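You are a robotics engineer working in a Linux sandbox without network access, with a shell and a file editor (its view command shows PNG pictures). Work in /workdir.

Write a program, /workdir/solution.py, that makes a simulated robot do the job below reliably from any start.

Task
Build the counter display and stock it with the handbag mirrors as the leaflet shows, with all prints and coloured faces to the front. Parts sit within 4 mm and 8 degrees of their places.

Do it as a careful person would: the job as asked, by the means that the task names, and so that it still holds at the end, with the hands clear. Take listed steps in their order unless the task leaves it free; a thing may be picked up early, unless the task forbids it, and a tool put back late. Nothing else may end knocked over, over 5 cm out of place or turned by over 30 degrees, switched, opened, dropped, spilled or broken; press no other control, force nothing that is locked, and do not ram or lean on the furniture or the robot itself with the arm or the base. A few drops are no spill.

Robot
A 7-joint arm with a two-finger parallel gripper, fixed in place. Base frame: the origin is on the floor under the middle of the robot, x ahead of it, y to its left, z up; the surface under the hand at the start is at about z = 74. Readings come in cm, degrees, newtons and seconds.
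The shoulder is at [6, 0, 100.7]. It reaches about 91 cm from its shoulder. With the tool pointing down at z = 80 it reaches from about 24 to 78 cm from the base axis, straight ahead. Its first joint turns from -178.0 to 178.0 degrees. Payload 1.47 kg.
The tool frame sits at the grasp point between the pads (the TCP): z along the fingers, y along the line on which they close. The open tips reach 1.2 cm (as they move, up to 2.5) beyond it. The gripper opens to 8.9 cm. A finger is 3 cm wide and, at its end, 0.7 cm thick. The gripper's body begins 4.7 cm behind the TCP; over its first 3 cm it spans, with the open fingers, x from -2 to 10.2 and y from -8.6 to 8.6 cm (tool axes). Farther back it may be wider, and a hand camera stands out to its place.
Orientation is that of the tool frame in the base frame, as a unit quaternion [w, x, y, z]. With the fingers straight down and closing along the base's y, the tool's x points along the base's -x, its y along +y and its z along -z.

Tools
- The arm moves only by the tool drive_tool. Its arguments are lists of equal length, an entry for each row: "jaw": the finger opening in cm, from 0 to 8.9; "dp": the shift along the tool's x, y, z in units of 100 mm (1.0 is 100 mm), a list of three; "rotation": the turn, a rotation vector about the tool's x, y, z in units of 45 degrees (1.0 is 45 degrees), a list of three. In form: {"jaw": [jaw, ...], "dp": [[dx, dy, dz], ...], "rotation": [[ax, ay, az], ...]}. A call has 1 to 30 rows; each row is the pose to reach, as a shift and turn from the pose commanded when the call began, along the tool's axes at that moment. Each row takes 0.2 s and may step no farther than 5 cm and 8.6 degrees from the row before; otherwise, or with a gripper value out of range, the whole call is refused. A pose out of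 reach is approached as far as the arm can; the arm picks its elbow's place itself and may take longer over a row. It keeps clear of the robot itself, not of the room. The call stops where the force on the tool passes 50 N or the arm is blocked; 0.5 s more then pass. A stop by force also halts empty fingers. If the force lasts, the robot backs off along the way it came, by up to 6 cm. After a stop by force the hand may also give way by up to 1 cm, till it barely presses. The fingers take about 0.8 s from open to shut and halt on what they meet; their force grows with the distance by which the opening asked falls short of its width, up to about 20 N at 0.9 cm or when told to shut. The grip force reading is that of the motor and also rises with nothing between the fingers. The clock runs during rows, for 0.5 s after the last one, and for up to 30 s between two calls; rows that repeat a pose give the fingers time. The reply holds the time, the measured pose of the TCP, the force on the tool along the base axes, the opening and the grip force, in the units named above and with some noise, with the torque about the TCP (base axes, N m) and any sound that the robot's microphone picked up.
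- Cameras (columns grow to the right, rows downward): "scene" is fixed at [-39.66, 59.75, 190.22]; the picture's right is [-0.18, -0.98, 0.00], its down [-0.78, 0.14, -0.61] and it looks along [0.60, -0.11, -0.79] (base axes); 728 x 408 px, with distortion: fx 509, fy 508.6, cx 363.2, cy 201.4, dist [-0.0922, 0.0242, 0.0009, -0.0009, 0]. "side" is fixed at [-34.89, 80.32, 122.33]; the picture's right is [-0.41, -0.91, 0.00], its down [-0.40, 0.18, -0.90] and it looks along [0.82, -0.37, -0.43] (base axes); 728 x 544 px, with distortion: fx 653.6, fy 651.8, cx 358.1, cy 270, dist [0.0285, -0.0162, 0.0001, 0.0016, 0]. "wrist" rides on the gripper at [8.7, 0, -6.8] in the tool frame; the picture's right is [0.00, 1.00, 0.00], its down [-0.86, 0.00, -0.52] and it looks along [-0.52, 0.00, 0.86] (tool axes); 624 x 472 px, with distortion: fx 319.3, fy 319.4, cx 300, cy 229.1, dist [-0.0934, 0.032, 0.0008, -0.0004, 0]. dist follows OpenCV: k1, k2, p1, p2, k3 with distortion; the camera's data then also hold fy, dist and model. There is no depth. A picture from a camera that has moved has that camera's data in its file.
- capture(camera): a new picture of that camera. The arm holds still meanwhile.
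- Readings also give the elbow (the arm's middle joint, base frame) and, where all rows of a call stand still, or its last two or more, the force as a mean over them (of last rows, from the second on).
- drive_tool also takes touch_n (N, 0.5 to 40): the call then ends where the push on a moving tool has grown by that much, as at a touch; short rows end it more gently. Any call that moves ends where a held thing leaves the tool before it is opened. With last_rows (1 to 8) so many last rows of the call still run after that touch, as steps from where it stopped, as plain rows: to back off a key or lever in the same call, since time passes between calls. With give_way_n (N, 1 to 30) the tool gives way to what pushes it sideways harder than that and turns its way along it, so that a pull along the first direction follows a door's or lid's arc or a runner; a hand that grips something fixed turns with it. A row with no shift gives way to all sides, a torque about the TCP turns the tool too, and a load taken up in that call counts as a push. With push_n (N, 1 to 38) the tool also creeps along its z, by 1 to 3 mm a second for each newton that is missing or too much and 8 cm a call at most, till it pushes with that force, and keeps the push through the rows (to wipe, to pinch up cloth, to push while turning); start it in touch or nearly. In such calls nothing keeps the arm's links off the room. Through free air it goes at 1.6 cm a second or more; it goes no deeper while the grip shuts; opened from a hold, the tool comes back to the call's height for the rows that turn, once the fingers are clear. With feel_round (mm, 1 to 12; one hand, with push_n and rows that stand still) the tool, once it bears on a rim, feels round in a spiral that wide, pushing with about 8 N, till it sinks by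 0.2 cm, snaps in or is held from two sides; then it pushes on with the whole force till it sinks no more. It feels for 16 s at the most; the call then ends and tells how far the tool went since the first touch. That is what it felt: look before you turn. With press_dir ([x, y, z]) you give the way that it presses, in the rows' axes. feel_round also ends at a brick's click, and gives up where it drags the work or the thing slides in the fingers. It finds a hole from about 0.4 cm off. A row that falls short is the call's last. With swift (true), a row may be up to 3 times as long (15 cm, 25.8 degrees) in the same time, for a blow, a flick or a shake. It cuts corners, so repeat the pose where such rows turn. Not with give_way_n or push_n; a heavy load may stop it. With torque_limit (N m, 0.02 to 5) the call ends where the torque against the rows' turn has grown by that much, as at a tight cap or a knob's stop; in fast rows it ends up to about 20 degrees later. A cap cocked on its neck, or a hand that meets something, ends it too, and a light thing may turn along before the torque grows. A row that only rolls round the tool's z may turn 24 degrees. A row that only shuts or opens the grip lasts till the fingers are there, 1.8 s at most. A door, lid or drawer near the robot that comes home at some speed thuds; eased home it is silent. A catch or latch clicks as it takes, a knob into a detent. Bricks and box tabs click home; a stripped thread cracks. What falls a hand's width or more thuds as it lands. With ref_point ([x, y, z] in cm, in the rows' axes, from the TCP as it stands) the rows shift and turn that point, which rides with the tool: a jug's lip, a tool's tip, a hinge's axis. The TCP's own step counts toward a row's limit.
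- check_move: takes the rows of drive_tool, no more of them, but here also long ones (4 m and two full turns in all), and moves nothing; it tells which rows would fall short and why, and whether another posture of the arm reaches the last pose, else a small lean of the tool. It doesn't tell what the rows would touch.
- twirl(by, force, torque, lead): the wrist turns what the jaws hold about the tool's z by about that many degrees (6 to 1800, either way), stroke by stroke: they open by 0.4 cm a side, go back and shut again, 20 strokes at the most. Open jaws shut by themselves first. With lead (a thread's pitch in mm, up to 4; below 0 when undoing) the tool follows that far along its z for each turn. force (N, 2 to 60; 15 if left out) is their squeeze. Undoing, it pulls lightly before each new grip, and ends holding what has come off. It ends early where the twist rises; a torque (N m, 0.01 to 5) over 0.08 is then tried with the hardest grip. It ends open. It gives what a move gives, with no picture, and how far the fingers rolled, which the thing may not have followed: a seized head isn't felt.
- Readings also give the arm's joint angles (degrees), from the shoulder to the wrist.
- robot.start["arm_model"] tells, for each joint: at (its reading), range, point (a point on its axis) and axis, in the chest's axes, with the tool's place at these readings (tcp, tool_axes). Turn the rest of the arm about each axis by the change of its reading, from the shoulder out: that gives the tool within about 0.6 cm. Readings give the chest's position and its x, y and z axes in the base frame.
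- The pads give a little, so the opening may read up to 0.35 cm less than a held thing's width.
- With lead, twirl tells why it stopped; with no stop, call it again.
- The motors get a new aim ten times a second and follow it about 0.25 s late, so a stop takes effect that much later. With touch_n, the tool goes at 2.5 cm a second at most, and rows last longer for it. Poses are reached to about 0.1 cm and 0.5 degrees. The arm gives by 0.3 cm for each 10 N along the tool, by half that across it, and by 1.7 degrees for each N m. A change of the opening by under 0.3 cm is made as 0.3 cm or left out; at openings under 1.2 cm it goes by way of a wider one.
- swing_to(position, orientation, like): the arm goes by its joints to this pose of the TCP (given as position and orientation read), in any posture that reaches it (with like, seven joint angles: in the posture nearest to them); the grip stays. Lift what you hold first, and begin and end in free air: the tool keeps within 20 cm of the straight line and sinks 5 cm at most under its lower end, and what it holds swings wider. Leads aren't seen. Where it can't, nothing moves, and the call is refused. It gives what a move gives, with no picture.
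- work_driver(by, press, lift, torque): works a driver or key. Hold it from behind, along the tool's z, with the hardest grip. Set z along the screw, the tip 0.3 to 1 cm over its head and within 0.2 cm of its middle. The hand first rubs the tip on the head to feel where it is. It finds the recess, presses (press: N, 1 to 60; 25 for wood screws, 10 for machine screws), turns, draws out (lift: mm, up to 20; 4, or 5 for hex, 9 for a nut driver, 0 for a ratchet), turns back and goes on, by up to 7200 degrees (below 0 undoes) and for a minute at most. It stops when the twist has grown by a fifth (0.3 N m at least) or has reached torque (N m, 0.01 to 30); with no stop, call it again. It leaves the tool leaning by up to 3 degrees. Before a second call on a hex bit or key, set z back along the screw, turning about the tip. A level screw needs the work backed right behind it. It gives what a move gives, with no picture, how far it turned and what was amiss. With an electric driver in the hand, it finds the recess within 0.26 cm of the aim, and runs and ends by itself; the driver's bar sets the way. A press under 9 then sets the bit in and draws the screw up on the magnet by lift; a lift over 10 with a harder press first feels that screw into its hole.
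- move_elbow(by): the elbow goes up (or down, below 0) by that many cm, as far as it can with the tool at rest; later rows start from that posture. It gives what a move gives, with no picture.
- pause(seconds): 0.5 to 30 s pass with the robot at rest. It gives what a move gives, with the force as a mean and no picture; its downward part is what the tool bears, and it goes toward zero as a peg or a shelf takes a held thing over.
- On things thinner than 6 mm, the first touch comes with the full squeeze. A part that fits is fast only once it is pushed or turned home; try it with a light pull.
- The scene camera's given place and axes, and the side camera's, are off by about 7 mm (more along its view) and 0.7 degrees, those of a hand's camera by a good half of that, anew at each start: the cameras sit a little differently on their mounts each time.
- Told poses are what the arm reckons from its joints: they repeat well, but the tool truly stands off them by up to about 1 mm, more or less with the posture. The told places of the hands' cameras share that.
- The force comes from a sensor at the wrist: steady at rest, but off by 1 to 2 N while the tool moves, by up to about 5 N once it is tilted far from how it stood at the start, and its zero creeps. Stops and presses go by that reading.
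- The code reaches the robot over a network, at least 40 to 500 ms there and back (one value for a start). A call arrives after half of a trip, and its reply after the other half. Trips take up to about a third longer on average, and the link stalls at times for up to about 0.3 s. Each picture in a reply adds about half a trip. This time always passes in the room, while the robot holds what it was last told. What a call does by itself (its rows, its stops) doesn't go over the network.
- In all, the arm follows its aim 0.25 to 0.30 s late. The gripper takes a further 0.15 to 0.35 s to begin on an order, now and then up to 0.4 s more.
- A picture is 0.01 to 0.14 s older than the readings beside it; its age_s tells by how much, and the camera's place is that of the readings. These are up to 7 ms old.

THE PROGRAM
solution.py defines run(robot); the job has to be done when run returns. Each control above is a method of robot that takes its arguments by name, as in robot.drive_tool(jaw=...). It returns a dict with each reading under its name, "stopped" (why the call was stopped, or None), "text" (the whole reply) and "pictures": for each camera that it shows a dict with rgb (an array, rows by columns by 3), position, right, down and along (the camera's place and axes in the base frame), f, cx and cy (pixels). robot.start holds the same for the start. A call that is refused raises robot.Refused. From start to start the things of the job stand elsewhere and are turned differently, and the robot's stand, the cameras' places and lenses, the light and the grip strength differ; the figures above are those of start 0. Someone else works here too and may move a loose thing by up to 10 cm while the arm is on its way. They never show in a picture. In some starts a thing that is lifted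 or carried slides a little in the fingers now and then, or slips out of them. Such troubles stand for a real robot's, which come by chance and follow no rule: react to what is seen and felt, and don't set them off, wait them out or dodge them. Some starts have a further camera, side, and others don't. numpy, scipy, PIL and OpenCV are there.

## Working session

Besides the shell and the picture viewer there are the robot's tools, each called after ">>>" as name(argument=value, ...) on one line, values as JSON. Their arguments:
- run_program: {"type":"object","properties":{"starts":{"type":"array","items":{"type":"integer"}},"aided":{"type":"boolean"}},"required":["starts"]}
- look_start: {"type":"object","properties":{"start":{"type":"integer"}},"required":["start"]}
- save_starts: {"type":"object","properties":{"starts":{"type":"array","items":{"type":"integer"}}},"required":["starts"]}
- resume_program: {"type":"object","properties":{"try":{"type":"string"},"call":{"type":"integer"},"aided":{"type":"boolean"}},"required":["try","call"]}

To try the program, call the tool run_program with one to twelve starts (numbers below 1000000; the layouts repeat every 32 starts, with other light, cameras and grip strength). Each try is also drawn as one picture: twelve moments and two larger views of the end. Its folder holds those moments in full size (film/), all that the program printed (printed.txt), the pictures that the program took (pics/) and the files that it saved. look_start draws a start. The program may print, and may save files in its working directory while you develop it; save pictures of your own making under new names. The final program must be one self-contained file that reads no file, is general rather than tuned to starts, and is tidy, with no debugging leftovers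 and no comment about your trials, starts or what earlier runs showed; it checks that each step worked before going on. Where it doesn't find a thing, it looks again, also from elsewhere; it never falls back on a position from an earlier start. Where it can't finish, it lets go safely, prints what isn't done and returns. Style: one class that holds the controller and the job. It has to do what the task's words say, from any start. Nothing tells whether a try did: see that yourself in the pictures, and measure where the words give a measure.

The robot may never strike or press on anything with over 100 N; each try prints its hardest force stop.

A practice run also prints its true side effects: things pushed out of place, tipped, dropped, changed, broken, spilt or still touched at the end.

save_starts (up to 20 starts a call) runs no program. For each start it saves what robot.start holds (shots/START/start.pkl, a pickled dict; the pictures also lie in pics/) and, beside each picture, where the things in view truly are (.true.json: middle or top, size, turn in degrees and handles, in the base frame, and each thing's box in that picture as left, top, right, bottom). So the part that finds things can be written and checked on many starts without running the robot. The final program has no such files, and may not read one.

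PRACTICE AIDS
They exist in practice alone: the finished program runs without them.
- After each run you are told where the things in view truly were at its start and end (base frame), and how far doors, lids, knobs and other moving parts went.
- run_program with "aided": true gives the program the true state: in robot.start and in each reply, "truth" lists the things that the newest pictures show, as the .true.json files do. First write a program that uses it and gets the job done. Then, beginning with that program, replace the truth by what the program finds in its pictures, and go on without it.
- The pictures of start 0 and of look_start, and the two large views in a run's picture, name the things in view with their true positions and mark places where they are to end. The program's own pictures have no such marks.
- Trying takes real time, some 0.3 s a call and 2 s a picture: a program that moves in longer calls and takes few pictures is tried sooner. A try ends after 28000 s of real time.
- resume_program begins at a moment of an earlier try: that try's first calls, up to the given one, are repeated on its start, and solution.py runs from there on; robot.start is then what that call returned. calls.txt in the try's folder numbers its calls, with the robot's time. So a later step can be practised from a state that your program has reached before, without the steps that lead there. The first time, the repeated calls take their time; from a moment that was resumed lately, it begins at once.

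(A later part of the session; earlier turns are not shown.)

>>> run_program(starts=[32,33,36,40,56,58,61,41,50,51,60,42], aided=true)

```text
start 32: the program ran to its end; ended at 780 s after 479 calls; force stops 0; side effects: none; picture: runs/017_start32/film.png
truly, at the start (base frame, cm): display base middle [44.2, 38.5, 75.0], turned 113.0 degrees; stepped side middle [27.4, 66.3, 80.4], turned -57.0 degrees; sign post middle [23.5, 70.3, 84.3], turned 123.0 degrees; stepped side middle [30.1, 62.1, 80.4], turned -57.0 degrees; sign post middle [25.8, 75.6, 84.3], turned 123.0 degrees; slotted step middle [57.4, 1.3, 74.9], turned 149.0 degrees; slotted step middle [59.6, 10.8, 74.9], turned -47.0 degrees; slotted step middle [65.3, 16.7, 74.9], turned -45.0 degrees; header sign middle [73.3, 25.8, 77.2], turned -51.0 degrees; price ticket middle [69.6, 22.9, 76.5], turned -51.0 degrees; handbag mirror middle [5.8, 56.4, 77.6], turned -42.0 degrees; handbag mirror middle [8.6, 59.5, 77.6], turned -42.0 degrees; handbag mirror middle [11.4, 62.7, 77.6], turned -42.0 degrees; handbag mirror middle [14.1, 54.5, 77.6], turned -42.0 degrees; handbag mirror middle [17.0, 57.6, 77.6], turned -42.0 degrees; handbag mirror middle [11.3, 51.4, 77.6], turned -42.0 degrees
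truly, at the end (base frame, cm): display base middle [44.2, 38.5, 75.0], turned 113.0 degrees; stepped side middle [39.9, 48.8, 80.1], turned 113.0 degrees; sign post middle [40.1, 27.5, 84.4], turned 83.0 degrees; stepped side middle [48.6, 28.1, 80.1], turned 113.0 degrees; sign post middle [33.6, 43.2, 84.4], turned -157.0 degrees; slotted step middle [44.3, 38.4, 82.0], turned 113.0 degrees; slotted step middle [48.1, 40.1, 79.0], turned -67.0 degrees; slotted step middle [40.5, 36.8, 85.0], turned -67.0 degrees; header sign middle [36.9, 35.4, 93.9], turned 113.0 degrees; price ticket middle [51.8, 41.6, 76.8], turned 113.0 degrees; handbag mirror middle [40.4, 36.8, 87.7], turned 113.0 degrees; handbag mirror middle [46.9, 32.3, 84.7], turned 113.0 degrees; handbag mirror middle [43.1, 30.6, 87.7], turned 113.0 degrees; handbag mirror middle [37.8, 42.9, 87.7], turned 113.0 degrees; handbag mirror middle [44.4, 38.4, 84.7], turned 113.0 degrees; handbag mirror middle [41.7, 44.6, 84.7], turned 114.0 degrees
! done

start 33: the program ran to its end; ended at 172 s after 105 calls; force stops 0; side effects: none; picture: runs/017_start33/film.png
truly, at the start (base frame, cm): display base middle [37.9, 40.0, 75.0], turned 36.0 degrees; stepped side middle [24.2, 67.0, 80.4], turned -46.0 degrees; sign post middle [19.6, 70.2, 84.3], turned 134.0 degrees; stepped side middle [27.7, 63.4, 80.4], turned -46.0 degrees; sign post middle [20.9, 75.8, 84.3], turned 134.0 degrees; slotted step middle [50.2, 9.9, 74.9], turned -46.0 degrees; slotted step middle [54.5, 14.9, 74.9], turned -44.0 degrees; slotted step middle [61.7, 19.5, 74.9], turned -50.0 degrees; header sign middle [64.6, 41.9, 76.7], turned 141.0 degrees; price ticket middle [69.0, 22.2, 76.5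], turned -48.0 degrees; handbag mirror middle [3.0, 56.6, 77.6], turned -37.0 degrees; handbag mirror middle [5.5, 60.0, 77.6], turned -37.0 degrees; handbag mirror middle [8.1, 63.3, 77.6], turned -37.0 degrees; handbag mirror middle [11.5, 55.4, 77.6], turned -37.0 degrees; handbag mirror middle [14.0, 58.8, 77.6], turned -37.0 degrees; handbag mirror middle [9.0, 52.1, 77.6], turned -37.0 degrees
truly, at the end (base frame, cm): display base middle [37.9, 40.0, 75.0], turned 36.0 degrees; stepped side middle [46.9, 46.6, 80.1], turned 36.0 degrees; sign post middle [19.6, 70.2, 84.3], turned 134.0 degrees; stepped side middle [29.0, 33.3, 80.1], turned 36.0 degrees; sign post middle [20.9, 75.8, 84.3], turned 134.0 degrees; slotted step middle [47.0, 14.9, 74.9], turned -46.0 degrees; slotted step middle [54.5, 14.9, 74.9], turned -44.0 degrees; slotted step middle [61.7, 19.5, 74.9], turned -50.0 degrees; header sign middle [64.6, 41.9, 76.7], turned 141.0 degrees; price ticket middle [69.0, 22.2, 76.5], turned -48.0 degrees; handbag mirror middle [3.0, 56.6, 77.6], turned -37.0 degrees; handbag mirror middle [5.5, 60.0, 77.6], turned -37.0 degrees; handbag mirror middle [8.1, 63.3, 77.6], turned -37.0 degrees; handbag mirror middle [11.5, 55.4, 77.6], turned -37.0 degrees; handbag mirror middle [14.0, 58.8, 77.6], turned -37.0 degrees; handbag mirror middle [9.0, 52.1, 77.6], turned -37.0 degrees
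! trouble bottom step the fingers met something beside the step 160.8
! at [50.24, 9.81, 83.8] gap 5.08

start 36: the program ran to its end; ended at 902 s after 593 calls; force stops 0; side effects: none; picture: runs/017_start36/film.png
truly, at the start (base frame, cm): display base middle [44.0, 29.6, 75.0], turned -49.0 degrees; stepped side middle [29.9, 59.6, 80.4], turned -35.0 degrees; sign post middle [24.8, 61.9, 84.3], turned 145.0 degrees; stepped side middle [34.1, 56.7, 80.4], turned -35.0 degrees; sign post middle [24.9, 67.6, 84.3], turned 145.0 degrees; slotted step middle [49.5, 2.9, 74.9], turned -44.0 degrees; slotted step middle [65.6, -3.1, 74.9], turned -40.0 degrees; slotted step middle [66.2, 9.0, 74.9], turned -45.0 degrees; header sign middle [77.8, 26.8, 76.7], turned -53.0 degrees; price ticket middle [70.0, 14.8, 76.5], turned -45.0 degrees; handbag mirror middle [7.4, 44.8, 77.6], turned -43.0 degrees; handbag mirror middle [10.3, 47.9, 77.6], turned -43.0 degrees; handbag mirror middle [13.2, 51.0, 77.6], turned -43.0 degrees; handbag mirror middle [15.8, 42.8, 77.6], turned -43.0 degrees; handbag mirror middle [18.7, 45.8, 77.6], turned -43.0 degrees; handbag mirror middle [12.9, 39.7, 77.6], turned -43.0 degrees
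truly, at the end (base frame, cm): display base middle [44.0, 29.6, 75.0], turned -49.0 degrees; stepped side middle [51.4, 21.1, 80.1], turned -49.0 degrees; sign post middle [44.5, 41.2, 84.4], turned 131.0 degrees; stepped side middle [36.7, 38.0, 80.1], turned -49.0 degrees; sign post middle [55.6, 28.4, 84.4], turned -147.0 degrees; slotted step middle [44.0, 29.6, 82.0], turned 131.0 degrees; slotted step middle [40.9, 26.8, 79.0], turned -49.0 degrees; slotted step middle [47.3, 32.3, 85.0], turned -49.0 degrees; header sign middle [50.0, 34.8, 93.9], turned -49.0 degrees; price ticket middle [37.8, 24.2, 76.8], turned -49.0 degrees; handbag mirror middle [47.3, 32.2, 87.7], turned -50.0 degrees; handbag mirror middle [51.7, 27.3, 87.7], turned -50.0 degrees; handbag mirror middle [42.9, 37.4, 87.7], turned -49.0 degrees; handbag mirror middle [39.7, 34.7, 84.7], turned -49.0 degrees; handbag mirror middle [44.5, 20.9, 82.2], turned -49.0 degrees; handbag mirror middle [48.5, 24.5, 84.7], turned -49.0 degrees
! trouble pink mirror of the middle row the mirror rack is not where it was 614.9
! trouble pink mirror of the middle row the mirror rack is not where it was 630.1
! trouble pink mirror of the middle row the mirror rack is not where it was 641.7
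! trouble pink mirror of the bottom row the pink does not go in 886.5
! at [45.55, 21.83, 87.47] gap 2.99

start 40: the program ran to its end; ended at 799 s after 472 calls; force stops 0; side effects: none; picture: runs/017_start40/film.png
truly, at the start (base frame, cm): display base middle [38.1, 35.4, 75.0], turned 21.0 degrees; stepped side middle [28.4, 64.4, 80.4], turned -27.0 degrees; sign post middle [23.1, 66.0, 84.3], turned 153.0 degrees; stepped side middle [32.9, 62.1, 80.4], turned -27.0 degrees; sign post middle [22.4, 71.7, 84.3], turned 153.0 degrees; slotted step middle [50.0, 0.7, 74.9], turned -44.0 degrees; slotted step middle [54.4, 8.9, 74.9], turned -39.0 degrees; slotted step middle [60.9, 12.1, 74.9], turned -44.0 degrees; header sign middle [69.4, 30.4, 76.7], turned -51.0 degrees; price ticket middle [66.5, 15.9, 76.5], turned -48.0 degrees; handbag mirror middle [0.3, 49.2, 77.6], turned -45.0 degrees; handbag mirror middle [3.3, 52.2, 77.6], turned -45.0 degrees; handbag mirror middle [6.2, 55.1, 77.6], turned -45.0 degrees; handbag mirror middle [8.5, 46.8, 77.6], turned -45.0 degrees; handbag mirror middle [11.5, 49.8, 77.6], turned -45.0 degrees; handbag mirror middle [5.6, 43.9, 77.6], turned -45.0 degrees
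truly, at the end (base frame, cm): display base middle [38.1, 35.4, 75.0], turned 21.0 degrees; stepped side middle [48.6, 39.6, 80.1], turned 21.0 degrees; sign post middle [27.3, 39.8, 84.4], turned 171.0 degrees; stepped side middle [27.7, 31.4, 80.1], turned 21.0 degrees; sign post middle [43.1, 46.0, 84.4], turned 82.0 degrees; slotted step middle [39.7, 31.7, 79.0], turned 21.0 degrees; slotted step middle [38.1, 35.5, 82.0], turned 21.0 degrees; slotted step middle [36.5, 39.4, 85.0], turned -159.0 degrees; header sign middle [35.2, 42.9, 93.9], turned 22.0 degrees; price ticket middle [41.2, 27.8, 76.8], turned 21.0 degrees; handbag mirror middle [33.5, 29.3, 81.7], turned 22.0 degrees; handbag mirror middle [42.8, 41.9, 87.7], turned 22.0 degrees; handbag mirror middle [30.3, 37.1, 87.7], turned 21.0 degrees; handbag mirror middle [31.8, 33.1, 84.7], turned 21.0 degrees; handbag mirror middle [46.0, 34.1, 81.7], turned 21.0 degrees; handbag mirror middle [44.4, 38.0, 84.7], turned 22.0 degrees
! done

start 56: the program ran to its end; ended at 802 s after 476 calls; force stops 0; side effects: none; picture: runs/017_start56/film.png
truly, at the start (base frame, cm): display base middle [43.5, 44.7, 75.0], turned 55.0 degrees; stepped side middle [33.4, 67.3, 80.4], turned -49.0 degrees; sign post middle [29.0, 70.8, 84.3], turned 131.0 degrees; stepped side middle [36.6, 63.5, 80.4], turned -49.0 degrees; sign post middle [30.6, 76.4, 84.3], turned 131.0 degrees; slotted step middle [45.0, 12.0, 74.9], turned -34.0 degrees; slotted step middle [57.1, 12.1, 74.9], turned -48.0 degrees; slotted step middle [63.1, 19.8, 74.9], turned -46.0 degrees; header sign middle [69.4, 32.2, 77.2], turned -30.0 degrees; price ticket middle [67.1, 28.1, 76.5], turned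 -30.0 degrees; handbag mirror middle [5.9, 61.2, 77.6], turned -45.0 degrees; handbag mirror middle [8.9, 64.2, 77.6], turned -45.0 degrees; handbag mirror middle [11.9, 67.2, 77.6], turned -45.0 degrees; handbag mirror middle [14.2, 58.9, 77.6], turned -45.0 degrees; handbag mirror middle [17.2, 61.9, 77.6], turned -45.0 degrees; handbag mirror middle [11.2, 55.9, 77.6], turned -45.0 degrees
truly, at the end (base frame, cm): display base middle [43.5, 44.7, 75.0], turned 55.0 degrees; stepped side middle [50.0, 53.9, 80.1], turned 55.0 degrees; sign post middle [32.1, 42.3, 84.4], turned 55.0 degrees; stepped side middle [37.1, 35.5, 80.1], turned 55.0 degrees; sign post middle [41.8, 56.3, 84.4], turned 55.0 degrees; slotted step middle [43.6, 44.6, 82.0], turned 55.0 degrees; slotted step middle [47.1, 42.3, 79.0], turned 55.0 degrees; slotted step middle [40.2, 47.1, 85.0], turned 55.0 degrees; header sign middle [37.0, 49.2, 93.9], turned 55.0 degrees; price ticket middle [50.2, 40.0, 76.8], turned 55.0 degrees; handbag mirror middle [47.5, 50.1, 84.7], turned 55.0 degrees; handbag mirror middle [44.0, 52.5, 87.7], turned 55.0 degrees; handbag mirror middle [43.7, 44.6, 84.7], turned 54.0 degrees; handbag mirror middle [39.8, 39.1, 84.7], turned 55.0 degrees; handbag mirror middle [51.0, 47.7, 81.7], turned 55.0 degrees; handbag mirror middle [43.3, 36.8, 81.7], turned 55.0 degrees
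! done

start 58: the program ran to its end; ended at 751 s after 471 calls; force stops 0; side effects: none; picture: runs/017_start58/film.png
truly, at the start (base frame, cm): display base middle [42.4, 42.1, 75.0], turned -137.0 degrees; stepped side middle [36.1, 66.4, 80.4], turned -29.0 degrees; sign post middle [30.8, 68.2, 84.3], turned 151.0 degrees; stepped side middle [40.5, 64.0, 80.4], turned -29.0 degrees; sign post middle [30.4, 74.0, 84.3], turned 151.0 degrees; slotted step middle [52.9, 8.4, 74.9], turned -46.0 degrees; slotted step middle [59.9, 11.6, 74.9], turned -46.0 degrees; slotted step middle [65.4, 15.5, 74.9], turned -47.0 degrees; header sign middle [66.9, 32.1, 77.2], turned -45.0 degrees; price ticket middle [63.6, 28.8, 76.5], turned -45.0 degrees; handbag mirror middle [7.6, 54.3, 77.6], turned -41.0 degrees; handbag mirror middle [10.3, 57.5, 77.6], turned -41.0 degrees; handbag mirror middle [13.1, 60.6, 77.6], turned -41.0 degrees; handbag mirror middle [16.0, 52.5, 77.6], turned -41.0 degrees; handbag mirror middle [18.7, 55.7, 77.6], turned -41.0 degrees; handbag mirror middle [13.2, 49.4, 77.6], turned -41.0 degrees
truly, at the end (base frame, cm): display base middle [42.4, 42.1, 75.0], turned -137.0 degrees; stepped side middle [34.2, 34.5, 80.1], turned -137.0 degrees; sign post middle [54.0, 42.1, 84.4], turned 163.0 degrees; stepped side middle [50.5, 49.8, 80.1], turned -136.0 degrees; sign post middle [41.6, 30.5, 84.4], turned -167.0 degrees; slotted step middle [39.5, 45.2, 79.0], turned 43.0 degrees; slotted step middle [42.3, 42.1, 82.0], turned -137.0 degrees; slotted step middle [45.2, 39.1, 85.0], turned -137.0 degrees; header sign middle [47.8, 36.3, 93.9], turned -137.0 degrees; price ticket middle [36.8,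 48.2, 76.8], turned -137.0 degrees; handbag mirror middle [37.5, 37.6, 84.7], turned -137.0 degrees; handbag mirror middle [40.3, 34.5, 87.7], turned -137.0 degrees; handbag mirror middle [50.1, 43.6, 87.7], turned -137.0 degrees; handbag mirror middle [47.3, 46.7, 84.7], turned -137.0 degrees; handbag mirror middle [42.3, 42.1, 84.7], turned -137.0 degrees; handbag mirror middle [45.2, 39.0, 87.7], turned -137.0 degrees
! done

start 61: the program ran to its end; ended at 788 s after 497 calls; force stops 0; side effects: none; picture: runs/017_start61/film.png
truly, at the start (base frame, cm): display base middle [36.5, 46.2, 75.0], turned -49.0 degrees; stepped side middle [21.9, 66.6, 80.4], turned -47.0 degrees; sign post middle [17.4, 69.9, 84.3], turned 133.0 degrees; stepped side middle [25.3, 62.9, 80.4], turned -47.0 degrees; sign post middle [18.8, 75.5, 84.3], turned 133.0 degrees; slotted step middle [42.8, 4.0, 74.9], turned -45.0 degrees; slotted step middle [53.4, 9.1, 74.9], turned -42.0 degrees; slotted step middle [57.4, 15.8, 74.9], turned -47.0 degrees; header sign middle [68.3, 29.8, 76.7], turned -41.0 degrees; price ticket middle [55.6, 27.5, 76.5], turned -45.0 degrees; handbag mirror middle [-6.1, 58.9, 77.6], turned -49.0 degrees; handbag mirror middle [-2.9, 61.7, 77.6], turned -49.0 degrees; handbag mirror middle [0.3, 64.4, 77.6], turned -49.0 degrees; handbag mirror middle [2.0, 56.0, 77.6], turned -49.0 degrees; handbag mirror middle [5.2, 58.7, 77.6], turned -49.0 degrees; handbag mirror middle [-1.2, 53.2, 77.6], turned -49.0 degrees
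truly, at the end (base frame, cm): display base middle [36.5, 46.2, 75.0], turned -49.0 degrees; stepped side middle [44.0, 37.8, 80.1], turned -49.0 degrees; sign post middle [36.9, 57.9, 84.4], turned -108.0 degrees; stepped side middle [29.2, 54.7, 80.1], turned -49.0 degrees; sign post middle [48.2, 45.1, 84.4], turned 131.0 degrees; slotted step middle [36.6, 46.3, 82.0], turned -49.0 degrees; slotted step middle [33.5, 43.5, 79.0], turned 131.0 degrees; slotted step middle [39.7, 49.0, 85.0], turned -48.0 degrees; header sign middle [42.5, 51.6, 93.9], turned -48.0 degrees; price ticket middle [30.4, 40.8, 76.8], turned -49.0 degrees; handbag mirror middle [39.7, 48.9, 87.7], turned -48.0 degrees; handbag mirror middle [44.2, 44.0, 87.7], turned -49.0 degrees; handbag mirror middle [35.3, 54.1, 87.7], turned -49.0 degrees; handbag mirror middle [33.5, 43.6, 81.7], turned -49.0 degrees; handbag mirror middle [36.6, 46.3, 84.7], turned -48.0 degrees; handbag mirror middle [29.1, 48.6, 81.7], turned -49.0 degrees
! done

start 41: the program ran to its end; ended at 645 s after 384 calls; force stops 0; side effects: none; picture: runs/017_start41/film.png
truly, at the start (base frame, cm): display base middle [42.0, -11.5, 75.0], turned -94.0 degrees; stepped side middle [53.1, 17.8, 80.4], turned -83.0 degrees; sign post middle [51.5, 23.2, 84.3], turned 97.0 degrees; stepped side middle [53.7, 12.9, 80.4], turned -83.0 degrees; sign post middle [55.9, 26.9, 84.3], turned 97.0 degrees; slotted step middle [25.5, -43.6, 74.9], turned -88.0 degrees; slotted step middle [33.7, -46.8, 74.9], turned -80.0 degrees; slotted step middle [45.4, -47.8, 74.9], turned -99.0 degrees; header sign middle [60.6, -10.0, 76.7], turned 82.0 degrees; price ticket middle [55.3, -46.4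, 76.5], turned -79.0 degrees; handbag mirror middle [30.7, 24.8, 77.6], turned -85.0 degrees; handbag mirror middle [34.8, 25.1, 77.6], turned -85.0 degrees; handbag mirror middle [39.0, 25.5, 77.6], turned -85.0 degrees; handbag mirror middle [35.5, 17.6, 77.6], turned -85.0 degrees; handbag mirror middle [39.7, 18.0, 77.6], turned -85.0 degrees; handbag mirror middle [31.3, 17.3, 77.6], turned -85.0 degrees
truly, at the end (base frame, cm): display base middle [42.0, -11.5, 75.0], turned -94.0 degrees; stepped side middle [41.1, -22.7, 80.1], turned -94.0 degrees; sign post middle [49.4, -20.6, 84.4], turned 26.0 degrees; stepped side middle [42.8, -0.3, 80.1], turned -94.0 degrees; sign post middle [50.6, -3.6, 84.4], turned 116.0 degrees; slotted step middle [46.2, -11.7, 85.0], turned 86.0 degrees; slotted step middle [37.9, -11.2, 79.0], turned -94.0 degrees; slotted step middle [42.0, -11.4, 82.0], turned 86.0 degrees; header sign middle [50.0, -12.0, 93.9], turned -94.0 degrees; price ticket middle [33.8, -11.0, 76.8], turned -94.0 degrees; handbag mirror middle [46.2, -11.7, 87.7], turned -94.0 degrees; handbag mirror middle [45.7, -18.4, 87.7], turned -94.0 degrees; handbag mirror middle [36.4, 25.3, 76.1], turned -84.0 degrees; handbag mirror middle [42.6, -4.7, 84.7], turned -95.0 degrees; handbag mirror middle [46.7, -5.0, 87.7], turned -93.0 degrees; handbag mirror middle [31.3, 17.3, 77.6], turned -85.0 degrees
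! trouble pink mirror of the middle row the arm did not arrive (stopped in row 4: the held thing left the tool; the commanded pose is now the measured one) 631.1
! at [39.23, 25.54, 92.56] gap 0.0

start 50: the program ran to its end; ended at 79 s after 39 calls; force stops 0; side effects: none; picture: runs/017_start50/film.png
truly, at the start (base frame, cm): display base middle [47.8, 35.5, 75.0], turned -43.0 degrees; stepped side middle [30.8, 60.6, 80.4], turned -26.0 degrees; sign post middle [25.4, 62.1, 84.3], turned 154.0 degrees; stepped side middle [35.3, 58.4, 80.4], turned -26.0 degrees; sign post middle [24.6, 67.8, 84.3], turned 154.0 degrees; slotted step middle [41.4, 11.7, 74.9], turned -52.0 degrees; slotted step middle [58.8, 4.4, 74.9], turned -42.0 degrees; slotted step middle [66.9, 10.7, 74.9], turned -38.0 degrees; header sign middle [75.2, 25.1, 77.2], turned -50.0 degrees; price ticket middle [71.6, 22.1, 76.5], turned -50.0 degrees; handbag mirror middle [8.0, 48.5, 77.6], turned -57.0 degrees; handbag mirror middle [11.5, 50.8, 77.6], turned -57.0 degrees; handbag mirror middle [15.0, 53.1, 77.6], turned -57.0 degrees; handbag mirror middle [15.6, 44.5, 77.6], turned -57.0 degrees; handbag mirror middle [19.1, 46.9, 77.6], turned -57.0 degrees; handbag mirror middle [12.1, 42.2, 77.6], turned -57.0 degrees
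truly, at the end (base frame, cm): display base middle [47.8, 35.5, 75.0], turned -43.0 degrees; stepped side middle [30.8, 60.6, 80.4], turned -26.0 degrees; sign post middle [25.4, 62.1, 84.3], turned 154.0 degrees; stepped side middle [35.3, 58.4, 80.4], turned -26.0 degrees; sign post middle [24.6, 67.8, 84.3], turned 154.0 degrees; slotted step middle [41.4, 11.7, 74.9], turned -52.0 degrees; slotted step middle [58.8, 4.4, 74.9], turned -42.0 degrees; slotted step middle [66.9, 10.7, 74.9], turned -38.0 degrees; header sign middle [75.2, 25.1, 77.2], turned -50.0 degrees; price ticket middle [71.6, 22.1, 76.5], turned -50.0 degrees; handbag mirror middle [8.0, 48.5, 77.6], turned -57.0 degrees; handbag mirror middle [11.5, 50.8, 77.6], turned -57.0 degrees; handbag mirror middle [15.0, 53.1, 77.6], turned -57.0 degrees; handbag mirror middle [15.6, 44.5, 77.6], turned -57.0 degrees; handbag mirror middle [19.1, 46.9, 77.6], turned -57.0 degrees; handbag mirror middle [12.1, 42.2, 77.6], turned -57.0 degrees
! trouble the mirror rack is not where it was

start 51: the program ran to its end; ended at 189 s after 102 calls; force stops 0; side effects: none; picture: runs/017_start51/film.png
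truly, at the start (base frame, cm): display base middle [43.2, 37.8, 75.0], turned -37.0 degrees; stepped side middle [32.1, 62.5, 80.4], turned -54.0 degrees; sign post middle [28.0, 66.4, 84.3], turned 126.0 degrees; stepped side middle [35.0, 58.5, 80.4], turned -54.0 degrees; sign post middle [30.0, 71.8, 84.3], turned 126.0 degrees; slotted step middle [47.9, 11.5, 74.9], turned 135.0 degrees; slotted step middle [63.0, 9.3, 74.9], turned -45.0 degrees; slotted step middle [66.0, 14.8, 74.9], turned -45.0 degrees; header sign middle [73.1, 32.5, 76.7], turned 145.0 degrees; price ticket middle [67.2, 21.9, 76.5], turned -47.0 degrees; handbag mirror middle [7.1, 57.1, 77.6], turned -58.0 degrees; handbag mirror middle [10.7, 59.4, 77.6], turned -58.0 degrees; handbag mirror middle [14.2, 61.6, 77.6], turned -58.0 degrees; handbag mirror middle [14.7, 53.0, 77.6], turned -58.0 degrees; handbag mirror middle [18.2, 55.3, 77.6], turned -58.0 degrees; handbag mirror middle [11.1, 50.8, 77.6], turned -58.0 degrees
truly, at the end (base frame, cm): display base middle [43.2, 37.8, 75.0], turned -37.0 degrees; stepped side middle [52.0, 31.0, 80.1], turned -37.0 degrees; sign post middle [28.0, 66.4, 84.3], turned 126.0 degrees; stepped side middle [34.3, 44.6, 80.1], turned -37.0 degrees; sign post middle [30.0, 71.8, 84.3], turned 126.0 degrees; slotted step middle [43.8, 17.9, 74.9], turned 134.0 degrees; slotted step middle [63.0, 9.3, 74.9], turned -45.0 degrees; slotted step middle [66.0, 14.8, 74.9], turned -45.0 degrees; header sign middle [73.1, 32.5, 76.7], turned 145.0 degrees; price ticket middle [67.2, 21.9, 76.5], turned -47.0 degrees; handbag mirror middle [7.1, 57.1, 77.6], turned -58.0 degrees; handbag mirror middle [10.7, 59.4, 77.6], turned -58.0 degrees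; handbag mirror middle [14.2, 61.6, 77.6], turned -58.0 degrees; handbag mirror middle [14.7, 53.0, 77.6], turned -58.0 degrees; handbag mirror middle [18.2, 55.3, 77.6], turned -58.0 degrees; handbag mirror middle [11.1, 50.8, 77.6], turned -58.0 degrees
! trouble bottom step the fingers met something beside the step 175.0
! at [47.93, 11.37, 83.86] gap 5.08

start 60: the program ran to its end; ended at 725 s after 411 calls; force stops 0; side effects: none; picture: runs/017_start60/film.png
truly, at the start (base frame, cm): display base middle [44.1, 4.2, 75.0], turned -92.0 degrees; stepped side middle [62.6, 35.5, 80.4], turned -93.0 degrees; sign post middle [61.9, 41.1, 84.3], turned 87.0 degrees; stepped side middle [62.3, 30.6, 80.4], turned -93.0 degrees; sign post middle [66.9, 44.0, 84.3], turned 87.0 degrees; slotted step middle [31.9, -27.0, 74.9], turned -84.0 degrees; slotted step middle [40.4, -24.7, 74.9], turned -90.0 degrees; slotted step middle [46.5, -25.2, 74.9], turned -92.0 degrees; header sign middle [65.4, -23.3, 76.7], turned 90.0 degrees; price ticket middle [53.3, -23.4, 76.5], turned -84.0 degrees; handbag mirror middle [33.8, 45.2, 77.6], turned -81.0 degrees; handbag mirror middle [38.0, 45.8, 77.6], turned -81.0 degrees; handbag mirror middle [42.1, 46.5, 77.6], turned -81.0 degrees; handbag mirror middle [39.1, 38.4, 77.6], turned -81.0 degrees; handbag mirror middle [43.3, 39.1, 77.6], turned -81.0 degrees; handbag mirror middle [35.0, 37.8, 77.6], turned -81.0 degrees
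truly, at the end (base frame, cm): display base middle [44.1, 4.2, 75.0], turned -92.0 degrees; stepped side middle [43.6, -7.0, 80.1], turned -93.0 degrees; sign post middle [52.7, 12.3, 84.5], turned -92.0 degrees; stepped side middle [44.6, 15.4, 80.1], turned -92.0 degrees; sign post middle [52.4, -4.8, 84.5], turned -92.0 degrees; slotted step middle [39.9, 4.4, 79.0], turned 88.0 degrees; slotted step middle [44.1, 4.2, 82.0], turned 88.0 degrees; slotted step middle [48.3, 4.0, 85.0], turned 88.0 degrees; header sign middle [53.0, 3.7, 93.9], turned -90.0 degrees; price ticket middle [35.9, 4.6, 76.8], turned -92.0 degrees; handbag mirror middle [48.2, 3.9, 87.7], turned -92.0 degrees; handbag mirror middle [50.5, -2.6, 86.4], turned -90.0 degrees; handbag mirror middle [48.5, 10.7, 87.7], turned -92.0 degrees; handbag mirror middle [39.1, 38.4, 77.6], turned -81.0 degrees; handbag mirror middle [43.3, 39.1, 77.6], turned -81.0 degrees; handbag mirror middle [35.0, 37.8, 77.6], turned -81.0 degrees
! trouble blue mirror of the top row the blue does not go in 707.1
! at [48.23, -2.72, 93.65] gap 2.96

start 42: the program ran to its end; ended at 1002 s after 479 calls; force stops 0; side effects: none; picture: runs/017_start42/film.png
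truly, at the start (base frame, cm): display base middle [40.6, -10.6, 75.0], turned -83.0 degrees; stepped side middle [62.2, 19.1, 80.4], turned -77.0 degrees; sign post middle [60.1, 24.3, 84.3], turned 103.0 degrees; stepped side middle [63.3, 14.3, 80.4], turned -77.0 degrees; sign post middle [64.0, 28.5, 84.3], turned 103.0 degrees; slotted step middle [33.1, -41.8, 74.9], turned -86.0 degrees; slotted step middle [39.5, -41.6, 74.9], turned -92.0 degrees; slotted step middle [46.6, -42.4, 74.9], turned -96.0 degrees; header sign middle [68.5, -38.3, 76.7], turned -97.0 degrees; price ticket middle [54.7, -38.4, 76.5], turned -91.0 degrees; handbag mirror middle [36.7, 26.5, 77.6], turned -88.0 degrees; handbag mirror middle [40.9, 26.7, 77.6], turned -88.0 degrees; handbag mirror middle [45.1, 26.9, 77.6], turned -88.0 degrees; handbag mirror middle [41.2, 19.2, 77.6], turned -88.0 degrees; handbag mirror middle [45.3, 19.4, 77.6], turned -88.0 degrees; handbag mirror middle [37.0, 19.0, 77.6], turned -88.0 degrees
truly, at the end (base frame, cm): display base middle [40.6, -10.6, 75.0], turned -83.0 degrees; stepped side middle [41.8, -21.7, 80.1], turned -83.0 degrees; sign post middle [49.5, -18.1, 84.4], turned 157.0 degrees; stepped side middle [39.2, 0.6, 80.1], turned -83.0 degrees; sign post middle [47.5, -1.2, 84.4], turned 67.0 degrees; slotted step middle [44.7, -10.1, 85.0], turned -83.0 degrees; slotted step middle [40.6, -10.6, 82.0], turned -83.0 degrees; slotted step middle [36.4, -11.1, 79.0], turned 96.0 degrees; header sign middle [48.4, -9.6, 93.9], turned -83.0 degrees; price ticket middle [32.4, -11.6, 76.8], turned -83.0 degrees; handbag mirror middle [44.7, -10.1, 87.7], turned -83.0 degrees; handbag mirror middle [45.5, -16.7, 87.7],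 turned -84.0 degrees; handbag mirror middle [40.5, -10.6, 84.7], turned -83.0 degrees; handbag mirror middle [39.8, -4.0, 84.7], turned -84.0 degrees; handbag mirror middle [43.9, -3.4, 87.7], turned -83.0 degrees; handbag mirror middle [41.3, -17.3, 84.7], turned -83.0 degrees
! done
```

```bash
cd /workdir && wc -l dev/*.py && ls runs | tail -30
```

```text
  1181 dev/core.py
    26 dev/exp1.py
    11 dev/exp2.py
    24 dev/exp3.py
     4 dev/exp4.py
     6 dev/exp5.py
    18 dev/exp6.py
    79 dev/hooks.py
    11 dev/lg.py
    94 dev/lib0.py
    11 dev/m1.py
    10 dev/m2.py
    43 dev/m3.py
    18 dev/m4.py
     9 dev/m5.py
     6 dev/m6.py
    31 dev/m7.py
    84 dev/meas.py
    29 dev/mock.py
     7 dev/mv.py
    10 dev/sheet.py
    25 dev/st1.py
    12 dev/t_dbg.py
    10 dev/t_ik.py
    17 dev/t_loc.py
    16 dev/t_plan.py
    12 dev/t_prop.py
     9 dev/t_sv.py
    22 dev/tr.py
    49 dev/vs.py
  1884 total
014_start29
014_start3
014_start6
014_start9
015_start0
015_start2
015_start4
015_start5
015_start7
015_start8
016_start32
016_start33
016_start34
016_start35
016_start36
016_start37
016_start38
016_start39
017_start32
017_start33
017_start36
017_start40
017_start41
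017_start42
017_start50
017_start51
017_start56
017_start58
017_start60
017_start61
```

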